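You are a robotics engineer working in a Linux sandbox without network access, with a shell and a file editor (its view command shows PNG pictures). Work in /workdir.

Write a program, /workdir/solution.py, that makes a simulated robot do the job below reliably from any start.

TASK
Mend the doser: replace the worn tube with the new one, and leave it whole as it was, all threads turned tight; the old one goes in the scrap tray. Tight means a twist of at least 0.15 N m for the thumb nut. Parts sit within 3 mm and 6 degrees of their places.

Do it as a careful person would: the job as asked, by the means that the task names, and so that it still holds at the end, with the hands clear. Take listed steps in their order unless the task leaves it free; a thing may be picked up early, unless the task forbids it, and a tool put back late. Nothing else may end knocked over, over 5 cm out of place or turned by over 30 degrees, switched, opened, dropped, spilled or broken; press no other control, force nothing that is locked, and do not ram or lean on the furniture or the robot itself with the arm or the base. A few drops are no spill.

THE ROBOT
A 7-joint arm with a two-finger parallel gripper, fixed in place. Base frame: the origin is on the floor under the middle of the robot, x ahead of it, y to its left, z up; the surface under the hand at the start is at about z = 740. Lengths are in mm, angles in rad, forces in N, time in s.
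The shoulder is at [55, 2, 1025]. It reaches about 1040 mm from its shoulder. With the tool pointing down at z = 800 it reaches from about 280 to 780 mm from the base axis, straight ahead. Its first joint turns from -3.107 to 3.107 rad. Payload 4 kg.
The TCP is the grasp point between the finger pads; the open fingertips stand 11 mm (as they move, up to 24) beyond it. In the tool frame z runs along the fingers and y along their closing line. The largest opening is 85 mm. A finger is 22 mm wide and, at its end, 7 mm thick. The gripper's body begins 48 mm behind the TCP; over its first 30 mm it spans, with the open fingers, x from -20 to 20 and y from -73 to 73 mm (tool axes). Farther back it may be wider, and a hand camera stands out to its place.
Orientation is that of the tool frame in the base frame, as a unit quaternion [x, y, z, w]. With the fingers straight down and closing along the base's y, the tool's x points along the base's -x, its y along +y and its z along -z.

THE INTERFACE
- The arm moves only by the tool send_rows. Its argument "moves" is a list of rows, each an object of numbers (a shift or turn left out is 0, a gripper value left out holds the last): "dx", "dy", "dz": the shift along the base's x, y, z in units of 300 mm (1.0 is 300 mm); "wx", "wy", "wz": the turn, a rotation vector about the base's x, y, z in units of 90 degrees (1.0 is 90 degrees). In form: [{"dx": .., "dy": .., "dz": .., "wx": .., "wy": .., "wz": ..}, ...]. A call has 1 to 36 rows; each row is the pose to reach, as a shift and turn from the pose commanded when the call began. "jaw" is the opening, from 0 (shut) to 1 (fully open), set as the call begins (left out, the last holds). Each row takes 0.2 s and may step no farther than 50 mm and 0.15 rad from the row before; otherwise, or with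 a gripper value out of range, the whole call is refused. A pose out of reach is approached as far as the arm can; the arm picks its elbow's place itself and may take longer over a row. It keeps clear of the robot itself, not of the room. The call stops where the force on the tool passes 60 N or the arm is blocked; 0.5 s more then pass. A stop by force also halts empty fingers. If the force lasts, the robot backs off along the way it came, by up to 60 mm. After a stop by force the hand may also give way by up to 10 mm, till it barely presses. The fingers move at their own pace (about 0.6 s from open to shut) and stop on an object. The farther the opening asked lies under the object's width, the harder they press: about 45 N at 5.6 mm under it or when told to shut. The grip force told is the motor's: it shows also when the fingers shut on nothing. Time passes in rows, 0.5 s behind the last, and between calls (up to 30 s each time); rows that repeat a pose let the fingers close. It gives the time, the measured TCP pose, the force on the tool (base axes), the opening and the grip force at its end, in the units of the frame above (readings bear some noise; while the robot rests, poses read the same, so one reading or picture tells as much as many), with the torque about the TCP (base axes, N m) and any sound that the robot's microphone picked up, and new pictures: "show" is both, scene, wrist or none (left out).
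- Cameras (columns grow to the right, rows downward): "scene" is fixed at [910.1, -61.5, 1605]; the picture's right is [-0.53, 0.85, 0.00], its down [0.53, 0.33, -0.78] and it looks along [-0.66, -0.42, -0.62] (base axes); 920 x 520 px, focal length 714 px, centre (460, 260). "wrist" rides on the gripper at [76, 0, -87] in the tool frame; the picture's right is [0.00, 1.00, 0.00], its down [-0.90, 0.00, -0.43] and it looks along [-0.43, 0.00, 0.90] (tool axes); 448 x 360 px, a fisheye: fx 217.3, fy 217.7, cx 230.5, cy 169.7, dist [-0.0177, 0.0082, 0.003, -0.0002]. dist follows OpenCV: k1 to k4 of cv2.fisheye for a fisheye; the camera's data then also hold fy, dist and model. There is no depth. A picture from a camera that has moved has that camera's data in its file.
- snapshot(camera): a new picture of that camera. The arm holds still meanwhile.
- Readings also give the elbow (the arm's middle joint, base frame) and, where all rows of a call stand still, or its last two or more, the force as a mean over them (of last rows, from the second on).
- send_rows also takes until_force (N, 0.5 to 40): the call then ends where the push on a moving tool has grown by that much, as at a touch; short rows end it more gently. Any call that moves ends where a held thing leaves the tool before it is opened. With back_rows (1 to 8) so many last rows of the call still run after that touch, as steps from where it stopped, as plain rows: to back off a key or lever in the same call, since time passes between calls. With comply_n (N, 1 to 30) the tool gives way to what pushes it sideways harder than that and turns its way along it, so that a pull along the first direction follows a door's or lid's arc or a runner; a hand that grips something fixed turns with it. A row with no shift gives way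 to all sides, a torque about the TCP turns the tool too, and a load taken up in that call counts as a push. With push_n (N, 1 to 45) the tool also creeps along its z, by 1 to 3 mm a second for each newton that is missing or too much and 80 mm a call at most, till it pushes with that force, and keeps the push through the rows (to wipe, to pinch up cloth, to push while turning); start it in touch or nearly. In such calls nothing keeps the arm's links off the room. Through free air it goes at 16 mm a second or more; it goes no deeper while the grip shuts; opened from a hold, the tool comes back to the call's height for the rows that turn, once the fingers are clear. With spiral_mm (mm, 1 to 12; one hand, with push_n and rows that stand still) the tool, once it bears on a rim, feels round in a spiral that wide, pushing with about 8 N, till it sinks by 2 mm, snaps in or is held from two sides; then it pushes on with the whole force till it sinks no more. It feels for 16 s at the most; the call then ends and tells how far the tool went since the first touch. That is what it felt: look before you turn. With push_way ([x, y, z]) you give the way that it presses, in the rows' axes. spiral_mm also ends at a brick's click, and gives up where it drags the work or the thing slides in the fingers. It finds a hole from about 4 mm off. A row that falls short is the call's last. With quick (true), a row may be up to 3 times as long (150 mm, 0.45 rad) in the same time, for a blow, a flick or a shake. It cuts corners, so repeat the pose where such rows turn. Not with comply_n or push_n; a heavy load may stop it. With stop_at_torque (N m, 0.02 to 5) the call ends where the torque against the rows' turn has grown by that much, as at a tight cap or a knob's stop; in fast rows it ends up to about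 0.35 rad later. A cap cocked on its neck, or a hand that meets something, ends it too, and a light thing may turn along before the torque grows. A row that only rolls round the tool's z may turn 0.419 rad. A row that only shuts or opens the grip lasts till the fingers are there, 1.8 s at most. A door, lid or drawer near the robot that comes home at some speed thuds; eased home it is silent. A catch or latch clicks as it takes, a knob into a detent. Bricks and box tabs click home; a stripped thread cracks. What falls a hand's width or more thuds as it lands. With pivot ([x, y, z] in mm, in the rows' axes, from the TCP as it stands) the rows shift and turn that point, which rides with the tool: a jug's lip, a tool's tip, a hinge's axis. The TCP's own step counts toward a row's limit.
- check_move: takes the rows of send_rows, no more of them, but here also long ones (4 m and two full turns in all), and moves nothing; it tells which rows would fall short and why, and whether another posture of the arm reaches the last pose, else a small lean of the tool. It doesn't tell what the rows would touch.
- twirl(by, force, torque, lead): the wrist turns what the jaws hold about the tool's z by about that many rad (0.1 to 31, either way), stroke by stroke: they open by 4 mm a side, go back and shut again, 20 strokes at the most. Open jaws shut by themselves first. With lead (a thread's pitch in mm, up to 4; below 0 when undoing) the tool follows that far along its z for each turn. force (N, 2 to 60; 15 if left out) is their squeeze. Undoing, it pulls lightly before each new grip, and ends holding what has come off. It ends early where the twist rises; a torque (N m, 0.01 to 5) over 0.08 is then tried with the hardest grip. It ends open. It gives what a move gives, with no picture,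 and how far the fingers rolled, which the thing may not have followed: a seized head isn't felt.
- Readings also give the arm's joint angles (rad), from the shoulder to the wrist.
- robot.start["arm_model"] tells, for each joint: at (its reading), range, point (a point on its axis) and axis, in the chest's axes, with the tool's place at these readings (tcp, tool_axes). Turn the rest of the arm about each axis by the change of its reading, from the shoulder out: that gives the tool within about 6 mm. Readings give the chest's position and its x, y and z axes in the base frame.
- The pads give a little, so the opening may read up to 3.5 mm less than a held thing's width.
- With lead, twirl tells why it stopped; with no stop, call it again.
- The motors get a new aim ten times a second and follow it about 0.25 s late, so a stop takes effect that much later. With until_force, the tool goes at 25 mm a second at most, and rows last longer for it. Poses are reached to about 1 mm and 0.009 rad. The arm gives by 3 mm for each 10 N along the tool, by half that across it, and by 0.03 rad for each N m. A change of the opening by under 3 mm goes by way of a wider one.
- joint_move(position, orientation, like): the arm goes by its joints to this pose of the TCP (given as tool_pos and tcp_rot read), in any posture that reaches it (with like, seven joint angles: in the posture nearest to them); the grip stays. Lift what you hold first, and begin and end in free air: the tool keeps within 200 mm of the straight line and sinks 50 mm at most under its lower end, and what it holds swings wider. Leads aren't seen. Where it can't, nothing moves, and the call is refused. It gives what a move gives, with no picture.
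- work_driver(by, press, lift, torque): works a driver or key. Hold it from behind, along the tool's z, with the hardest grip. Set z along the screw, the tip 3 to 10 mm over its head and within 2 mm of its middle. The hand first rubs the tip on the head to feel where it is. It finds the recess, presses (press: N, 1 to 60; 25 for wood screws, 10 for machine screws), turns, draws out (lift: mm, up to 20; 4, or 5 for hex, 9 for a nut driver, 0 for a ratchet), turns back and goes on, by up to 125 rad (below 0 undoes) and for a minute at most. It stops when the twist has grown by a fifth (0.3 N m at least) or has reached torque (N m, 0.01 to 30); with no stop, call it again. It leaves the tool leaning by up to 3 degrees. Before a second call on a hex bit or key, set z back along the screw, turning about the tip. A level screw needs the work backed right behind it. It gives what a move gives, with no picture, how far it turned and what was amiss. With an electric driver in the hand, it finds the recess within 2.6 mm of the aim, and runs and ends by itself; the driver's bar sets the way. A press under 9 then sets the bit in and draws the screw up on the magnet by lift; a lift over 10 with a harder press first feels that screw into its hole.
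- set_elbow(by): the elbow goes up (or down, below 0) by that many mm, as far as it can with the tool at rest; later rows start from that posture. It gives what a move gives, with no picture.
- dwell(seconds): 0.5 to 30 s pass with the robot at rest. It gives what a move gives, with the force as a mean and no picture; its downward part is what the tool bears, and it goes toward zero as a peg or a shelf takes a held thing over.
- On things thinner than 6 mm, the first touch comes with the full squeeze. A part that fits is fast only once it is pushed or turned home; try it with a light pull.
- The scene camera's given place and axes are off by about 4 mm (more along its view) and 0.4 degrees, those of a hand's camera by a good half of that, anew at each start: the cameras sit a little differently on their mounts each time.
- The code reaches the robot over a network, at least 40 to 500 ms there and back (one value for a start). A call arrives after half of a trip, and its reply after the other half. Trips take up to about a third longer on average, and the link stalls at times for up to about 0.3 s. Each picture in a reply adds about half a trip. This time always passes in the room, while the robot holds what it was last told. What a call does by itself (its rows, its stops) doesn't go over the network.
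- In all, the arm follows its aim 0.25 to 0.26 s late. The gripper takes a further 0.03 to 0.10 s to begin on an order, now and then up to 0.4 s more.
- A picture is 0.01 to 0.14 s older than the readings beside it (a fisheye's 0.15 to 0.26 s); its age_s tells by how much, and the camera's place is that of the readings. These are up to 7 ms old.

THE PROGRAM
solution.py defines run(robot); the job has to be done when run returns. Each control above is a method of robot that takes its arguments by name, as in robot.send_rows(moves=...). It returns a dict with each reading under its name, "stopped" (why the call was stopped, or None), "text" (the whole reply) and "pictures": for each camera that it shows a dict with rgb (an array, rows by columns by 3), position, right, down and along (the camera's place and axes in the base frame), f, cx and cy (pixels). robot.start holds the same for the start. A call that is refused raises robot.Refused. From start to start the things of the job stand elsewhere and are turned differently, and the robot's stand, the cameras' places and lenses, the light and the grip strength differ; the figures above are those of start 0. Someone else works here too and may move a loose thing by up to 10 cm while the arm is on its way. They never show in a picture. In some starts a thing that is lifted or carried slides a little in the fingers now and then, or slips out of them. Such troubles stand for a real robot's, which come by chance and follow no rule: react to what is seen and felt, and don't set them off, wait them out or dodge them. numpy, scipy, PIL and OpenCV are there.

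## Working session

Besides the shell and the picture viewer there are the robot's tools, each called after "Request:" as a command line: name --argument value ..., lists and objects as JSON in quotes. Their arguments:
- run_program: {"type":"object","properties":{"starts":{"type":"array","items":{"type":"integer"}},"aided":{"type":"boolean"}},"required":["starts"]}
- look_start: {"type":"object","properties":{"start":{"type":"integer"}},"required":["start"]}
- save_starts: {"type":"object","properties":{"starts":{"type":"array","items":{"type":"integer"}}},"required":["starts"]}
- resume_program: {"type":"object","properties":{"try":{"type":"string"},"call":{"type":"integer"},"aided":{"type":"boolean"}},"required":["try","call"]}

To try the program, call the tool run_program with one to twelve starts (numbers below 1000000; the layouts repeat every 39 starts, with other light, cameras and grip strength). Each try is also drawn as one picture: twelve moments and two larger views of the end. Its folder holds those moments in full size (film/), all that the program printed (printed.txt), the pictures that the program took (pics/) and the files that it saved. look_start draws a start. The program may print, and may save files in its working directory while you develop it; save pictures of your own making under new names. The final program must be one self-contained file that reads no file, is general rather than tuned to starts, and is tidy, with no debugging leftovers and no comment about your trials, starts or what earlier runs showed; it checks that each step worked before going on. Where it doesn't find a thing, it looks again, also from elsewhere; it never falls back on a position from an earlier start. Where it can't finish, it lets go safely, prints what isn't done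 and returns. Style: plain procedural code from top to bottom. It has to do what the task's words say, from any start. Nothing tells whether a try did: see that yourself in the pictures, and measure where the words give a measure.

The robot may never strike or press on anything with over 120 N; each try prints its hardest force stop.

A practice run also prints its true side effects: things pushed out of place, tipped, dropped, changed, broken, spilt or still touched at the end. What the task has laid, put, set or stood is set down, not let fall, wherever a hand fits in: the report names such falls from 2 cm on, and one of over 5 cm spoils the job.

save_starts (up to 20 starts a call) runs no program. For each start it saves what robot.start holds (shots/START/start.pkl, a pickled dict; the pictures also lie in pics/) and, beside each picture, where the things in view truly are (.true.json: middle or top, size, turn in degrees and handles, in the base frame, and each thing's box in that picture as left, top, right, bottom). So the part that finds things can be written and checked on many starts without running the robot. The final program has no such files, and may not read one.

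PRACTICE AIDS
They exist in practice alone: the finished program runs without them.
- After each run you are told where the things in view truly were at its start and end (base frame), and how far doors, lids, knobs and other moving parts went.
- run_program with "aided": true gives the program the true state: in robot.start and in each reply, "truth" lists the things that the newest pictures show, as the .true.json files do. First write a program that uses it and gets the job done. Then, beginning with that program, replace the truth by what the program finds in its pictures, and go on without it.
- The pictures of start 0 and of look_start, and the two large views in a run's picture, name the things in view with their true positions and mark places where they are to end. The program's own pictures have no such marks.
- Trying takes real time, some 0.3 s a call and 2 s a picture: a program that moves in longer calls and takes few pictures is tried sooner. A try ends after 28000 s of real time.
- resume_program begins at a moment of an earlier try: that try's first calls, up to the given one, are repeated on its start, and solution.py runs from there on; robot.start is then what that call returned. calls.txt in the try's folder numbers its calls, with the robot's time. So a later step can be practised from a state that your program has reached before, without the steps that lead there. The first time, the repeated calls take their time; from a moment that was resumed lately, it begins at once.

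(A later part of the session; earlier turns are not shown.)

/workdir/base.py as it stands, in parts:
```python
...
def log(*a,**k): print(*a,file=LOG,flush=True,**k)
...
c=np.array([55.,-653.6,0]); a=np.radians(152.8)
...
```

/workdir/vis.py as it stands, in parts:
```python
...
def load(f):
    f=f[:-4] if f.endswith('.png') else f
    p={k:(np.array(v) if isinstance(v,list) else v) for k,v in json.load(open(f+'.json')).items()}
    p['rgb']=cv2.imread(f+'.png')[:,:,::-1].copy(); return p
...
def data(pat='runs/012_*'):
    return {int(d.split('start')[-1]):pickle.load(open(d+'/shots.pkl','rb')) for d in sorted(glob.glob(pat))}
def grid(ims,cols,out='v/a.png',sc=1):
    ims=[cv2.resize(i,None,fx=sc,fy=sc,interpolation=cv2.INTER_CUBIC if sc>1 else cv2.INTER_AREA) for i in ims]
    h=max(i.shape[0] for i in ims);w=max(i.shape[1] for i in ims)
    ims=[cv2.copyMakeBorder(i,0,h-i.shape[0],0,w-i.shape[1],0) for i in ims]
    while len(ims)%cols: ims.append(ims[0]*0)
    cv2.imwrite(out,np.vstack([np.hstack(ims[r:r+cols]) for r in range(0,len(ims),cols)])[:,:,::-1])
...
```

View /workdir/v/a.png

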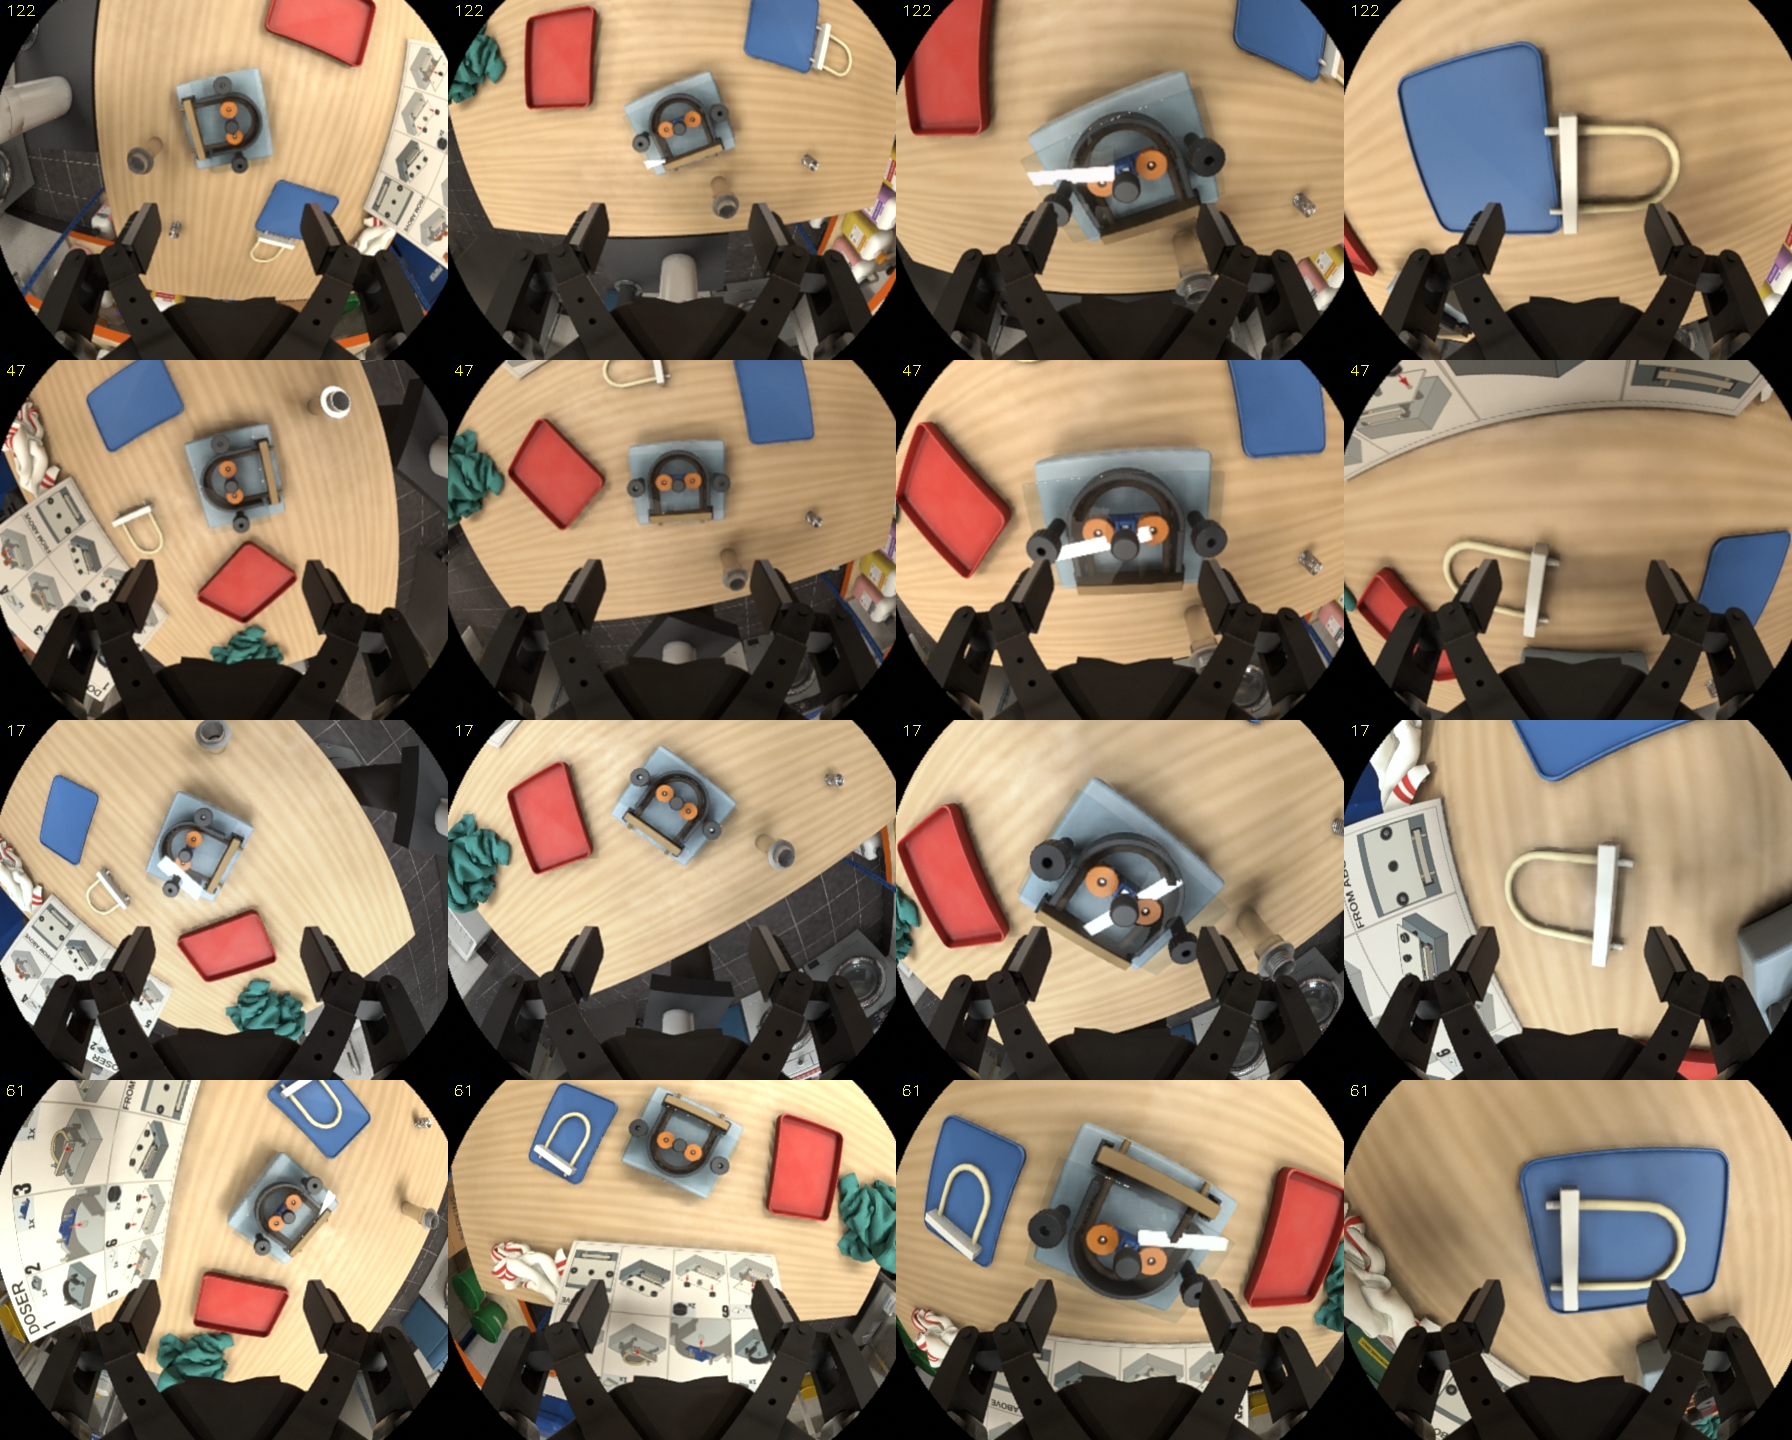

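```bash
cd /workdir; cat > m1_geom.py <<'E'
# ---------------------------------------------------------------- frames


def wrap(angle):
    return (angle + np.pi) % (2 * np.pi) - np.pi


def unit(v):
    return v / (np.linalg.norm(v, axis=-1, keepdims=True) + 1e-12)


def frame(position=(0, 0, 0), turn=(0, 0, 0)):
    """A 4 x 4 pose from a position and a rotation vector."""
    pose = np.eye(4)
    pose[:3, :3] = Rotation.from_rotvec(turn).as_matrix()
    pose[:3, 3] = position
    return pose


def level(position, yaw=0.0):
    return frame(position, (0, 0, yaw))


def downward(position, yaw):
    """The tool pointing straight down, its camera on the side of yaw."""
    return level(position, yaw) @ frame(turn=(np.pi, 0, 0))


def shifted(pose, by):
    return frame(by) @ pose


def raised(pose, by):
    return shifted(pose, (0, 0, by))


def turned(pose, turn, about=None):
    about = pose[:3, 3] if about is None else about
    return frame(about, turn) @ frame(-about) @ pose


def place(pose, points):
    return np.asarray(points, float) @ pose[:3, :3].T + pose[:3, 3]


def yaw_of(pose):
    return np.arctan2(pose[1, 0], pose[0, 0])


def tilt_of(pose):
    return np.arccos(np.clip(pose[2, 2], -1, 1))


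def turn_between(first, second):
    return Rotation.from_matrix(second[:3, :3] @ first[:3, :3].T).as_rotvec()


def gap(first, second):
    """The level distance between two poses."""
    return np.linalg.norm(first[:2, 3] - second[:2, 3])


def heading(angle):
    return np.array([np.cos(angle), np.sin(angle), 0.0])


# ---------------------------------------------------------------- shapes


def ring(radius, x=0.0, start=0.0, end=2 * np.pi):
    angles = np.linspace(start, end, max(12, int(radius * abs(end - start) / 1.5)))
    return np.stack([x + radius * np.cos(angles), radius * np.sin(angles)], 1)


def box(x0, x1, y0, y1):
    return np.array([[x0, y0], [x1, y0], [x1, y1], [x0, y1], [x0, y0]], float)


def horseshoe(outer, inner, leg):
    return np.vstack([[[outer, -leg]], ring(outer, end=np.pi), [[-outer, -leg], [-inner, -leg]],
                      ring(inner, start=np.pi, end=0), [[inner, -leg], [outer, -leg]]])


def solid(*prisms):
    """Edge samples and a height map of prisms (outline, bottom, top, rounding).

    An outline runs anticlockwise round matter and clockwise round a hole.
    """
    samples = []
    heights = np.full((400, 400), -1e3, np.float32)
    for outline, bottom, top, rounding in sorted(prisms, key=lambda prism: prism[2]):
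        for a, b in zip(outline, outline[1:]):
            count = int(np.ceil(np.linalg.norm(b - a) / 2.5))
            along = unit(b - a)
            samples += [[*(a + (b - a) * (k + 0.5) / count), along[1], -along[0], bottom, top, rounding]
                        for k in range(count)]
        if cv2.contourArea(outline.astype(np.float32), oriented=True) > 1:
            cv2.fillPoly(heights, [np.round(outline * 2 + 200).astype(np.int32)], float(top))
    return {"samples": np.array(samples), "heights": heights}


def visible_edges(shape, eye):
    """Points, tangents and outward normals of the edges seen from eye, in the shape's frame."""
    x, y, nx, ny, bottom, top, rounding = shape["samples"].T
    normal = np.stack([nx, ny, 0 * nx], 1)
    tangent = np.cross(UP, normal)
    upper, lower = np.stack([x, y, top], 1), np.stack([x, y, bottom], 1)
    view = unit(eye - upper)
    facing = (view * normal).sum(1) > 0
    side = unit(np.cross(tangent, view))
    side *= np.sign((side * normal).sum(1))[:, None]
    wall = np.abs(side[:, 2]) * (top - bottom) / np.linalg.norm(eye - upper, axis=1)
    near, far = (upper, lower) if eye[2] > top.mean() else (lower, upper)
    outline = np.where(facing[:, None], far, near) + side * rounding[:, None]
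    crease = facing & (wall > 0.02) & (rounding == 0)
    points = np.vstack([outline, near[crease]])
    tangent, side = np.vstack([tangent, tangent[crease]]), np.vstack([side, side[crease]])
    rays = (points + side)[:, None] + unit(eye - points)[:, None] * np.arange(2, 70, 2)[:, None]
    cells = np.clip(np.round(rays[..., :2] * 2 + 200).astype(int), 0, 399)
    seen = ~(shape["heights"][cells[..., 1], cells[..., 0]] > rays[..., 2]).any(1)
    return points[seen], tangent[seen], side[seen]


E
cat > m2_cam.py <<'E'
# ---------------------------------------------------------------- pictures


def fingertip(opening):
    """How far the fingertips stand beyond the TCP."""
    return np.interp(opening, (0, 25, 40, 60, 85), (24.2, 23.7, 22.4, 19.0, 11.0))


def camera_pose(view, mount=None):
    """Where a picture was taken from, with the hand camera's mounting error taken out."""
    if view["opening"] is None:
        return view["given"]
    mount = state["mount"] if mount is None else mount
    return view["given"] @ frame(mount[:3], mount[3:])


def project(view, points, mount=None):
    camera = camera_pose(view, mount)
    v = (points - camera[:3, 3]) @ camera[:3, :3]
    if view.get("model") == "fisheye":
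        radius = np.hypot(v[..., 0], v[..., 1]) + 1e-9
        angle = np.arctan2(radius, v[..., 2])
        scale = angle * np.polyval([*view["dist"][::-1], 1], angle ** 2) / radius
    else:
        scale = 1 / np.maximum(v[..., 2], 1)
    return np.stack([view["cx"] + view["f"] * scale * v[..., 0],
                     view["cy"] + view.get("fy", view["f"]) * scale * v[..., 1]], -1)


def sample(image, pixels, how=cv2.INTER_LINEAR):
    return cv2.remap(image, np.clip(pixels, -9, 9999).astype(np.float32), None, how)


def finger_blocks(opening):
    """The corners of the gripper's convex pieces, in the tool frame."""
    half, tip = opening / 2, fingertip(opening)
    pieces = [[(11, half, tip), (11, half + 7.5, tip), (11, half, tip - 38), (11, half + 7.5, tip - 38)],
              [(8, half + 7, tip - 2), (8, half + 14, tip - 4), (8, half + 16, tip - 38), (8, half + 7, tip - 38)],
              [(19, half - 1, tip - 39), (15, half + 32, tip - 34), (20, 5, -58), (20, 73, -48)],
              [(38, 0, -60), (38, 70, -60), (38, 0, -85), (38, 70, -85), (0, 0, -48), (0, 70, -48)]]
    return [np.array([(sx * x, sy * y, z) for x, y, z in piece for sx in (1, -1)], float)
            for piece in pieces for sy in (1, -1)]


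def make_view(picture, tool, opening):
    """A picture with its pose and a mask of the pixels that show the room."""
    view = dict(picture, tool=tool, opening=opening, given=np.eye(4))
    view["given"][:3] = np.column_stack([picture[k] for k in ("right", "down", "along", "position")])
    view["colour"] = np.asarray(picture["rgb"], np.float32)
    clear = np.zeros(view["colour"].shape[:2], np.uint8)
    clear[2:-2, 2:-2] = 1
    if opening is not None:
        rows, columns = np.indices(clear.shape)
        clear[np.hypot(columns - view["cx"], rows - view["cy"]) > 1.05 * view["f"]] = 0
        clear[rows > view["cy"] + 0.58 * view["f"]] = 0
        for block in finger_blocks(opening):
            hull = cv2.convexHull(np.round(project(view, place(tool, block))).astype(np.int32))
            cv2.fillConvexPoly(clear, hull, 0)
        margin = 5 if state["mount"].any() else 17
        clear = cv2.erode(clear, np.ones((margin, margin), np.uint8))
    view["clear"] = clear
    return view


def match_edges(view, shape, pose, reach, mount):
    """For each visible edge point, the strongest change of colour within reach pixels across it."""
    eye = place(np.linalg.inv(pose), camera_pose(view, mount)[:3, 3])
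    points, tangent, _ = visible_edges(shape, eye)
    pixels = project(view, place(pose, points), mount)
    along = unit(project(view, place(pose, points + 0.1 * tangent), mount) - pixels)
    across = along[:, ::-1] * (1, -1)
    steps = np.arange(-reach - 1.5, reach + 1.6, 0.5)
    lines = pixels[:, None] + across[:, None] * steps[:, None]
    colours = sum(sample(view["colour"], lines + along[:, None] * k, cv2.INTER_CUBIC) for k in (-1, 0, 1)) / 3
    slope = np.linalg.norm(colours[:, 2:] - colours[:, :-2], axis=2)
    before, middle, after = slope[:, :-2], slope[:, 1:-1], slope[:, 2:]
    clear = sample(view["clear"], lines[:, 2:-2], cv2.INTER_NEAREST) > 0
    peaks = middle * ((middle >= before) & (middle > after) & (middle > 5) & clear)
    best = (np.arange(len(points)), np.argmax(peaks * np.exp(-(steps[2:-2] / reach) ** 2), axis=1))
    bend = np.minimum(before[best] - 2 * middle[best] + after[best], -1e-6)
    offset = steps[2:-2][best[1]] + np.clip(0.25 * (before[best] - after[best]) / bend, -0.5, 0.5)
    keep = clear[:, clear.shape[1] // 2]
    weight = np.minimum(peaks[best] / 20, 1)
    return points[keep], (pixels + across * offset[:, None])[keep], across[keep], weight[keep]


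def fit(views, shape, guess, freedom, reaches=(6, 4, 3, 2, 2), calibrate=False):
    """Move a shape from guess till its edges lie on the pictures' edges.

    freedom holds the expected errors of the guess (three shifts, three turns, in the shape's axes).
    With calibrate the hand camera's mount is fitted too. Gives the pose and the share of edges found.
    """
    scale = np.array([*freedom, *(MOUNT_ERROR if calibrate else np.zeros(6))])
    values = np.concatenate([np.zeros(6), state["mount"]])
    free = np.flatnonzero(scale)

    def misses(v):
        pose = guess @ frame(v[:3], v[3:6])
        return np.concatenate([((project(view, place(pose, points), v[6:]) - found) * across).sum(1)
                               for view, (points, found, across, _) in zip(views, matches)])

    for reach in reaches:
        pose = guess @ frame(values[:3], values[3:6])
        matches = [match_edges(view, shape, pose, reach, values[6:]) for view in views]
        strength = np.concatenate([match[3] for match in matches])
        if len(strength) < 12:
            return guess, 0.0
        for _ in range(3):
            miss = misses(values)
            slopes = np.stack([(misses(values + 0.01 * scale * (np.arange(12) == k)) - miss) / 0.01
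                               for k in free], 1)
            weighted = slopes.T * strength / (1 + (miss / (0.25 * reach)) ** 2)
            values[free] -= scale[free] * np.linalg.solve(weighted @ slopes + np.eye(len(free)),
                                                          weighted @ miss + values[free] / scale[free])
    if calibrate:
        state["mount"] = values[6:]
    return guess @ frame(values[:3], values[3:6]), np.mean((np.abs(misses(values)) < 0.8) & (strength > 0))


E
cat > m0_head.py <<'E'
"""Mend the doser: open it, swap the worn tube for the new one and close it again."""

import cv2
import numpy as np
from scipy import ndimage
from scipy.spatial.transform import Rotation

TABLE = 740.0
UP = np.array([0.0, 0.0, 1.0])
MOUNT_ERROR = (2.5, 2.5, 3.5, 0.005, 0.005, 0.005)
state = {"mount": np.zeros(6)}

E
cat > dev.py <<'E'
from vis import *
import os
for f in sorted(glob.glob('m[0-9]_*.py')): exec(compile(open(f).read(),f,'exec'))
def T_of(sh):
    T=np.eye(4);T[:3,:3]=sh['R'];T[:3,3]=sh['p'];return T
def V(sh): return make_view(sh['pic'],T_of(sh),sh['w'] if sh['pic'].get('model') else None)
def tru(L,n): return [x for x in L if x['name']==n]
def overlay(view,items,sc=3,crop=None):
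    im=cv2.resize((255*(view['colour']/255)**0.7).astype(np.uint8),None,fx=sc,fy=sc,interpolation=cv2.INTER_CUBIC)
    m=cv2.resize(view['clear'],None,fx=sc,fy=sc,interpolation=cv2.INTER_NEAREST)
    cv2.drawContours(im,cv2.findContours(m,cv2.RETR_LIST,cv2.CHAIN_APPROX_NONE)[0],-1,(0,120,255),1)
    allp=[]
    for shape,pose in items:
        P=visible_edges(shape,place(np.linalg.inv(pose),camera_pose(view)[:3,3]))[0]
        uv=(project(view,place(pose,P))+0.5)*sc-0.5; allp.append(uv)
        for u in uv: cv2.circle(im,tuple(np.round(u*8).astype(int)),6,(0,255,0),-1,cv2.LINE_AA,3)
    if crop:
        p=np.vstack(allp); c=((p.min(0)+p.max(0))/2); im=cv2.getRectSubPix(im,crop,(float(int(c[0])),float(int(c[1]))))
    return im
E
cat > t5.py <<'E'
from dev import *
D=data()
DOS=solid((box(-72,72,-72,52),3,47,3),(horseshoe(46,41,42),50,74,0),*[(ring(12.5,x),84,96,0) for x in(60,-60)],*[(ring(3.3,x)[::-1],96,96,0) for x in(60,-60)],(ring(10),86,98,0),*[(ring(12.5,x),69,72,0) for x in(21,-21)],(box(-48,48,-62,-50),50,72,0))
TUBE=solid((box(-48,48,-6,6),0,22,0),(horseshoe(35,35,50)+(0,56),6,6,3.5))
ims=[]
for s,d in D.items():
    state['mount']=np.zeros(6)
    r=tru(d['start']['truth'],'rotor')[0]; g=level([*r['centre'][:2],740],np.radians(r['yaw']))
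    vs=[V(x) for x in d['shots'] if x['tag'] in('doser','survey')]
    p,sup=fit(vs,DOS,g,(5,5,0,0,0,.1),(8,6,4,3,2,2),True)
    print(s,(p[:2,3]-g[:2,3]).round(1),round(np.degrees(wrap(yaw_of(p)-yaw_of(g))),1),round(sup,2),state['mount'][:3].round(1),(state['mount'][3:]*1000).round(1))
    if s in(61,):
        ims+=[overlay(V(d['shots'][k]),[(DOS,p)],3,(640,600)) for k in(4,5,6)]
    if s in(61,17,122):
        n=tru(d['shots'][10]['truth'],'new tube')[0]; g=level([*n['centre'][:2],n['centre'][2]-10.5],np.radians(n['yaw']))@frame((0,-38,0))
        v=V(d['shots'][10]);p,sup=fit([v],TUBE,g,(5,5,5,.05,.05,.1)); ims.append(overlay(v,[(TUBE,p)],3,(640,600)))
grid(ims,3)
E
time python3 t5.py
```

```text
122 [-0.7 -0.1] -0.4 0.64 [ 0.2 -1.6 -2. ] [-5.6 -0.6 -0.2]
17 [-0.9  1. ] -0.2 0.62 [ 0.9 -2.8  4.4] [-5.5  8.2  0.3]
20 [ 0.8 -0.4] -0.4 0.61 [ 1.1  0.4 -3.9] [-4.2  0.2  5.9]
23 [ 0.7 -0.1] -0.2 0.61 [-0.1 -1.3 -0.6] [-2.4  4.7 -3.8]
37 [1.1 1.2] -0.2 0.67 [ 1.5 -2.7  4.1] [1.  3.4 3.2]
47 [ 0.3 -0.5] -0.3 0.64 [0.7 1.  2.9] [-5.8 -0.9 -1.2]
53 [-0.1 -0.6] -0.2 0.62 [ 3.2 -1.4  1. ] [-5.4 -0.5  1.5]
61 [0.2 0.9] -0.3 0.67 [-0.6  1.4  1.4] [-2.   0.3 -1.6]
71 [0.5 0.1] 0.5 0.66 [-0.2 -0.2 -3.9] [-1.   0.9 -1.1]
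72 [0.6 1. ] 0.4 0.63 [ 0.6 -0.4 -0.7] [-1.6 -2.7  1. ]
89 [ 0.7 -0.4] 0.2 0.62 [-0.7 -1.1  3.7] [-7.6  6.7 -2.5]
9 [-1.1 -0.3] -0.1 0.62 [1.3 0.4 0.6] [-3.3  6.4 -0.4]
real	0m6.660s
user	0m6.266s
sys	0m0.336s
```

View /workdir/v/a.png

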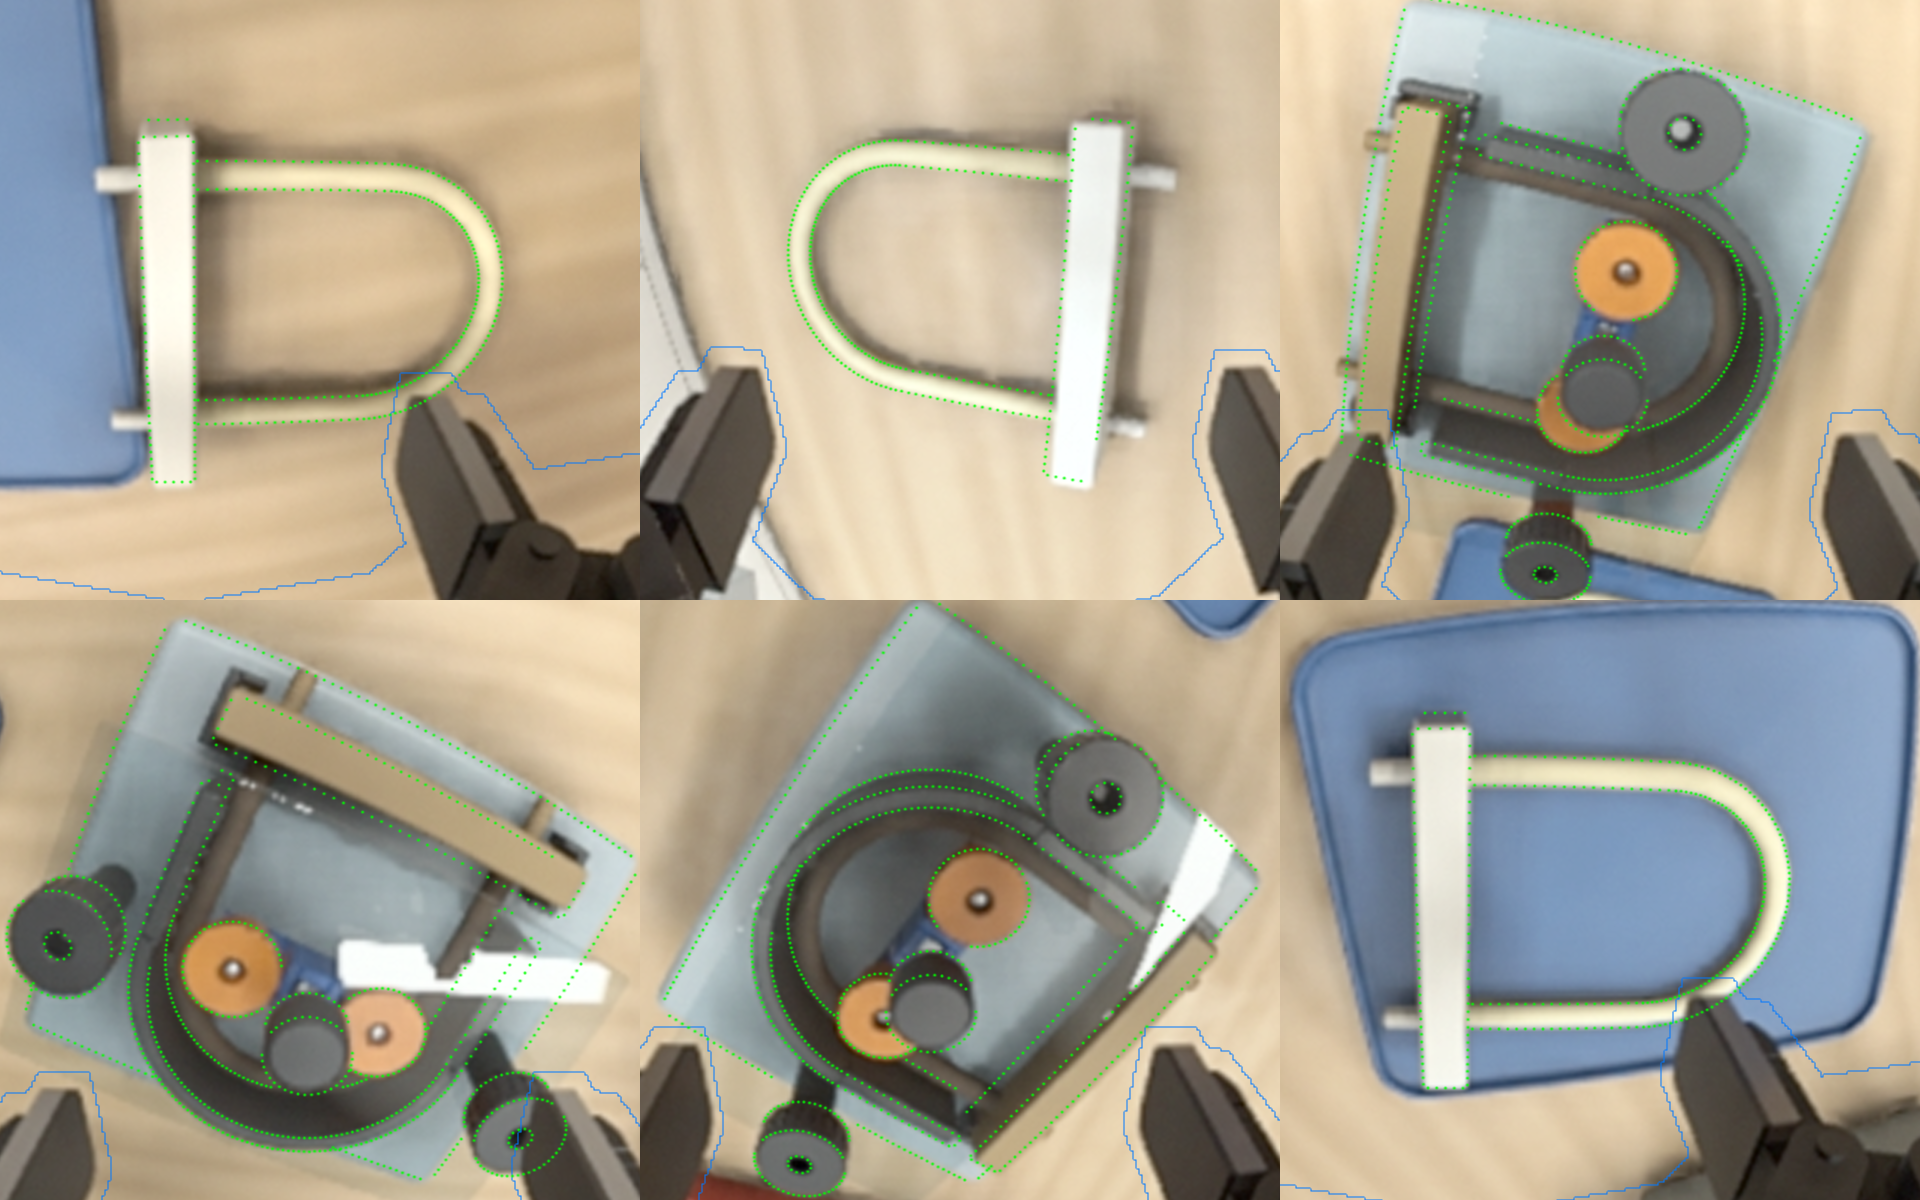

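```bash
cd /workdir; cat > t6.py <<'E'
from dev import *
D=data()
P=dict(bx=72.5,by0=-72,by1=52,bz1=47,bz0=3,br=2.5,ho=46,hi=41,hl=42,hz=74,hz0=50,nr=12.5,nx=60,nz0=84,nz1=96,nh=3.3,kr=10,kz0=86,kz1=98,rr=12.5,rx=21,rz0=69,rz1=72,gx=49,gy0=-62,gy1=-50,gz=72)
def parts(P):
    g=lambda k:P[k]
    return dict(b=[(box(-g('bx'),g('bx'),g('by0'),g('by1')),g('bz0'),g('bz1'),g('br'))],h=[(horseshoe(g('ho'),g('hi'),g('hl')),g('hz0'),g('hz'),0)],
     n=[(ring(g('nr'),x*g('nx')),g('nz0'),g('nz1'),0) for x in(1,-1)]+[(ring(g('nh'),x*g('nx'))[::-1],g('nz1'),g('nz1'),0) for x in(1,-1)],k=[(ring(g('kr')),g('kz0'),g('kz1'),0)],
     r=[(ring(g('rr'),x*g('rx')),g('rz0'),g('rz1'),0) for x in(1,-1)],g=[(box(-g('gx'),g('gx'),g('gy0'),g('gy1')),50,g('gz'),0)])
def strength(obs,shape):
    tot=[]
    for v,pose,mount in obs:
        pts,found,ac,w=match_edges(v,shape,pose,2.5,mount)
        m=((project(v,place(pose,pts),mount)-found)*ac).sum(1)
        tot.append(w*np.exp(-(m/0.9)**2))
    return np.concatenate(tot).mean()
def tune(P,parts,obs,fixed):
    for k in P:
        if k in fixed: continue
        ds=np.array([-1.5,-.7,-.3,0,.3,.7,1.5])*(2 if 'z' in k else 1)
        sc=np.array([strength(obs,solid(*parts({**P,k:P[k]+d})[k[0]])) for d in ds])
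        i=np.clip(np.argmax(sc),1,5); c=np.polyfit(ds[i-1:i+2],sc[i-1:i+2],2)
        P[k]=round(float(P[k]+(np.clip(-c[1]/2/c[0],ds[0],ds[-1]) if c[0]<0 else ds[np.argmax(sc)])),2)
    print(P,flush=True)
M={}
for it in range(3):
    DOS=solid(*sum(parts(P).values(),[])); obs=[]; out=[]
    for s,d in D.items():
        state['mount']=M.get(s,np.zeros(6))
        r=tru(d['start']['truth'],'rotor')[0]; g=level([*r['centre'][:2],740],np.radians(r['yaw']))
        vs=[V(x) for x in d['shots'] if x['tag'] in('doser','survey')]
        p,sup=fit(vs,DOS,g,(5,5,0,0,0,.1),(8,6,4,3,2,2),True); M[s]=state['mount']
        obs+=[(v,p,M[s]) for v in vs[3:6]]; out.append([sup,*M[s][:3],*M[s][3:]*1000])
    print(np.mean(out,0).round(2),np.std(out,0).round(2))
    tune(P,parts,obs,('nx','nz1','br'))
pickle.dump(M,open('mounts012.pkl','wb'))
Q=dict(gx=49,gy=6,gz=22,gz0=0,tR=35,ty=56,tz=6,tr=3.5)
def parts2(Q): return dict(g=[(box(-Q['gx'],Q['gx'],-Q['gy'],Q['gy']),Q['gz0'],Q['gz'],0)],t=[(horseshoe(Q['tR'],Q['tR'],Q['ty']-7)+(0,Q['ty']),Q['tz'],Q['tz'],Q['tr'])])
for it in range(4):
    TUBE=solid(*sum(parts2(Q).values(),[])); obs=[];out=[]
    for s,d in D.items():
        if s in(122,9,47): continue
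        state['mount']=M[s]
        n=tru(d['shots'][10]['truth'],'new tube')[0]; g=level([*n['centre'][:2],n['centre'][2]-10],np.radians(n['yaw']))@frame((0,-38,0))
        vs=[V(d['shots'][k]) for k in(9,10,8,4,6)];p,sup=fit(vs,TUBE,g,(5,5,5,.05,.05,.1)); obs+=[(v,p,M[s]) for v in vs]
        e=np.linalg.inv(g)@p; out.append([sup,*e[:3,3],*np.degrees(turn_between(np.eye(4),e)),p[2,3]])
    tune(Q,parts2,obs,('gz',))
print(np.round(out,1))
E
time python3 t6.py
```

```text
[ 0.62  0.65 -0.73  0.48 -3.86  2.26 -0.02] [0.02 1.04 1.29 2.77 2.34 3.26 2.38]
{'bx': 71.74, 'by0': -73.5, 'by1': 53.5, 'bz1': 46.99, 'bz0': 6.0, 'br': 2.5, 'ho': 45.91, 'hi': 41.71, 'hl': 40.5, 'hz': 73.94, 'hz0': 50.64, 'nr': 12.33, 'nx': 60, 'nz0': 83.9, 'nz1': 96, 'nh': 3.47, 'kr': 9.09, 'kz0': 84.24, 'kz1': 97.95, 'rr': 12.12, 'rx': 21.1, 'rz0': 70.81, 'rz1': 72.32, 'gx': 48.73, 'gy0': -63.5, 'gy1': -51.5, 'gz': 72.32}
[ 0.75  0.64 -0.58  0.55 -3.38  2.15  0.5 ] [0.02 1.08 1.28 2.76 2.39 3.58 2.84]
{'bx': 71.66, 'by0': -73.45, 'by1': 55.0, 'bz1': 47.16, 'bz0': 3.0, 'br': 2.5, 'ho': 45.91, 'hi': 41.67, 'hl': 39.57, 'hz': 74.0, 'hz0': 50.89, 'nr': 12.3, 'nx': 60, 'nz0': 83.9, 'nz1': 96, 'nh': 3.48, 'kr': 8.88, 'kz0': 83.87, 'kz1': 98.57, 'rr': 12.15, 'rx': 21.11, 'rz0': 71.21, 'rz1': 72.37, 'gx': 48.54, 'gy0': -63.35, 'gy1': -52.21, 'gz': 71.96}
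[ 0.78  0.62 -0.52  0.49 -3.22  2.29  0.37] [0.02 1.08 1.25 2.76 2.44 3.59 2.95]
{'bx': 71.54, 'by0': -73.41, 'by1': 55.34, 'bz1': 47.22, 'bz0': 3.73, 'br': 2.5, 'ho': 45.92, 'hi': 41.65, 'hl': 39.73, 'hz': 74.05, 'hz0': 51.03, 'nr': 12.3, 'nx': 60, 'nz0': 83.99, 'nz1': 96, 'nh': 3.48, 'kr': 8.69, 'kz0': 83.33, 'kz1': 98.65, 'rr': 12.18, 'rx': 21.11, 'rz0': 71.36, 'rz1': 72.38, 'gx': 48.66, 'gy0': -63.61, 'gy1': -52.32, 'gz': 71.8}
{'gx': 48.77, 'gy': 5.84, 'gz': 22, 'gz0': 1.21, 'tR': 35.18, 'ty': 56.07, 'tz': 5.81, 'tr': 3.25}
{'gx': 48.78, 'gy': 5.84, 'gz': 22, 'gz0': 1.68, 'tR': 35.28, 'ty': 56.21, 'tz': 5.65, 'tr': 3.24}
{'gx': 48.87, 'gy': 5.85, 'gz': 22, 'gz0': 1.75, 'tR': 35.34, 'ty': 56.36, 'tz': 5.53, 'tr': 3.24}
{'gx': 48.91, 'gy': 5.86, 'gz': 22, 'gz0': 1.75, 'tR': 35.37, 'ty': 56.51, 'tz': 5.45, 'tr': 3.25}
[[ 8.000e-01 -5.000e-01 -3.500e+00 -5.000e-01  7.000e-01  0.000e+00
   2.000e-01  7.395e+02]
 [ 9.000e-01  1.800e+00 -2.100e+00  8.000e-01  1.000e+00 -1.000e+00
  -4.000e-01  7.448e+02]
 [ 8.000e-01  1.100e+00 -1.600e+00 -1.000e+00  1.000e+00 -1.000e-01
   1.200e+00  7.430e+02]
 [ 9.000e-01  1.400e+00 -2.700e+00 -5.000e-01  6.000e-01  1.000e-01
   0.000e+00  7.395e+02]
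 [ 9.000e-01  5.000e-01 -3.000e+00  1.000e+00  8.000e-01 -8.000e-01
  -3.000e-01  7.410e+02]
 [ 8.000e-01 -2.000e-01 -2.800e+00 -9.000e-01  1.400e+00  1.000e-01
  -0.000e+00  7.431e+02]
 [ 8.000e-01  7.000e-01 -2.100e+00 -8.000e-01  6.000e-01 -1.000e-01
   7.000e-01  7.392e+02]
 [ 9.000e-01 -8.000e-01 -3.100e+00  4.000e-01  8.000e-01 -6.000e-01
  -2.000e-01  7.444e+02]
 [ 9.000e-01 -1.000e-01 -3.100e+00 -2.000e-01  1.600e+00  0.000e+00
   6.000e-01  7.438e+02]]
real	1m6.852s
user	1m6.540s
sys	0m0.381s
```

```bash
cd /workdir; python3 - <<'E'
s=open('m2_cam.py').read()
s=s.replace('''view.get("fy", view["f"]) * scale * v[..., 1]], -1)''','''view.get("fy", view["f"]) * scale * v[..., 1]], -1) - 0.5''')
open('m2_cam.py','w').write(s)
s=open('t6.py').read()
s=s.replace("M={}\nfor it in range(3):","P.update({'bx': 71.54, 'by0': -73.41, 'by1': 55.34, 'bz1': 47.22, 'bz0': 3.73, 'ho': 45.92, 'hi': 41.65, 'hl': 39.73, 'hz': 74.05, 'hz0': 51.03, 'nr': 12.3, 'nz0': 83.99, 'nh': 3.48, 'kr': 9.8, 'kz0': 84, 'kz1': 96.5, 'rr': 12.18, 'rx': 21.11, 'rz0': 71.36, 'rz1': 72.38, 'gx': 48.66, 'gy0': -63.61, 'gy1': -52.32, 'gz': 71.8})\nnp.set_printoptions(suppress=True)\nM={}\nfor it in range(1):")
s=s.replace("Q=dict(gx=49,gy=6,gz=22,gz0=0,tR=35,ty=56,tz=6,tr=3.5)","Q=dict(gx=49,gy=5.85,gz=22,gz0=1,tR=35.8,ty=58,tz=4,tr=3.3)")
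open('t6.py','w').write(s)
E
echo "np.set_printoptions(suppress=True,linewidth=200)" >> dev.py; python3 t6.py; cat > t7.py <<'E'
from dev import *
rows={}
for i in sorted(map(int,os.listdir('shots'))):
    s=pickle.load(open(f'shots/{i}/start.pkl','rb')); t=json.load(open(f'shots/{i}/pics/000_scene.true.json'))['things']
    for cam in('scene','wrist'):
        c=cv2.GaussianBlur(s['pictures'][cam]['rgb'].astype(np.float32),(0,0),1)+8
        a,b=np.log(c[...,0]/c[...,1]),np.log(c[...,1]/c[...,2])
        m=(a>0)&(a<.45)&(b>.12)&(b<.7)&(c[...,1]>70)
        H,_,_=np.histogram2d(a[m],b[m],bins=(np.arange(0,.46,.01),np.arange(.12,.71,.01))); H=ndimage.gaussian_filter(H,2)
        k=np.unravel_index(H.argmax(),H.shape); a0,b0=k[0]*.01+.005,k[1]*.01+.125
        m&=(abs(a-a0)<.08)&(abs(b-b0)<.15)
        rows.setdefault(cam,[]).append([a0,b0,a[m].std(),b[m].std(),np.median(c[...,1][m])-8,(c[...,0][m]>260).mean(),m.mean()])
for k,v in rows.items(): print(k);print(np.percentile(v,[0,10,50,90,100],axis=0).round(3))
E
python3 t7.py
```

```text
[ 0.77  0.58 -0.54  0.41 -1.03  0.18  0.  ] [0.02 1.08 1.27 2.76 2.38 3.54 2.97]
{'bx': 71.56, 'by0': -73.45, 'by1': 55.36, 'bz1': 47.24, 'bz0': 3.99, 'br': 2.5, 'ho': 45.93, 'hi': 41.65, 'hl': 39.64, 'hz': 74.09, 'hz0': 51.02, 'nr': 12.32, 'nx': 60, 'nz0': 84.07, 'nz1': 96, 'nh': 3.5, 'kr': 9.44, 'kz0': 85.71, 'kz1': 97.09, 'rr': 12.2, 'rx': 21.12, 'rz0': 71.41, 'rz1': 72.36, 'gx': 48.76, 'gy0': -63.78, 'gy1': -52.43, 'gz': 71.68}
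{'gx': 49.13, 'gy': 5.83, 'gz': 22, 'gz0': 1.1, 'tR': 35.58, 'ty': 58.12, 'tz': 4.21, 'tr': 3.29}
{'gx': 49.15, 'gy': 5.84, 'gz': 22, 'gz0': 1.19, 'tR': 35.43, 'ty': 58.17, 'tz': 4.4, 'tr': 3.29}
{'gx': 49.06, 'gy': 5.84, 'gz': 22, 'gz0': 1.22, 'tR': 35.33, 'ty': 58.19, 'tz': 4.57, 'tr': 3.28}
{'gx': 48.98, 'gy': 5.84, 'gz': 22, 'gz0': 1.29, 'tR': 35.26, 'ty': 58.17, 'tz': 4.73, 'tr': 3.28}
[[  0.8  -0.7  -3.7  -0.3   0.1   0.7   0.5 739.7]
 [  0.9   1.6  -2.8   2.2  -0.6  -0.7   0.  746.2]
 [  0.9   0.9  -2.9   0.8   0.2  -0.1   0.9 744.8]
 [  0.9   1.5  -3.3   0.6  -0.6  -0.4   0.3 740.6]
 [  0.9  -0.   -3.6   1.4  -0.3  -0.3   0.1 741.4]
 [  0.9   0.2  -3.3  -0.6   0.6  -1.5   0.  743.4]
 [  0.9   0.8  -2.9   0.5  -0.4   0.4   0.8 740.5]
 [  0.9  -1.3  -3.8   1.6  -0.9   0.2  -0.  745.6]
 [  0.9   0.4  -3.5   0.2   0.2  -0.7   0.4 744.2]]
scene
[[  0.035   0.125   0.011   0.018 131.481   0.      0.219]
 [  0.115   0.205   0.014   0.022 144.716   0.      0.322]
 [  0.165   0.265   0.017   0.03  168.225   0.      0.375]
 [  0.205   0.305   0.022   0.036 187.714   0.013   0.442]
 [  0.265   0.365   0.031   0.053 217.643   0.373   0.493]]
wrist
[[  0.005   0.125   0.012   0.017 137.009   0.      0.096]
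 [  0.065   0.19    0.016   0.021 168.66    0.      0.242]
 [  0.145   0.245   0.024   0.028 191.602   0.001   0.369]
 [  0.195   0.305   0.034   0.037 218.488   0.473   0.482]
 [  0.265   0.335   0.038   0.051 247.706   0.955   0.552]]
```

```bash
cd /workdir; cat >> t7.py <<'E'
ids=sorted(map(int,os.listdir('shots')))
w=np.array(rows['wrist']); sc=np.array(rows['scene'])
L=lambda i,c: pickle.load(open(f'shots/{ids[i]}/start.pkl','rb'))['pictures'][c]['rgb']
sel=list(np.argsort(-w[:,5])[:4])+[w[:,0].argmax(),w[:,1].argmax(),w[:,4].argmin(),np.argsort(w[:,1]+w[:,5])[0]]
ims=[lab(L(i,'wrist')[:260].copy(),(ids[i],w[i,:2].round(2))) for i in sel]
ims+=[lab(cv2.resize(L(i,'scene'),(448,253),interpolation=cv2.INTER_AREA),(ids[i],sc[i,:2].round(2))) for i in (sc[:,0].argmin(),sc[:,1].argmin(),sc[:,5].argmax(),sc[:,0].argmax())]
grid(ims,4)
E
python3 t7.py >/dev/null
```

```text
(no output)
```

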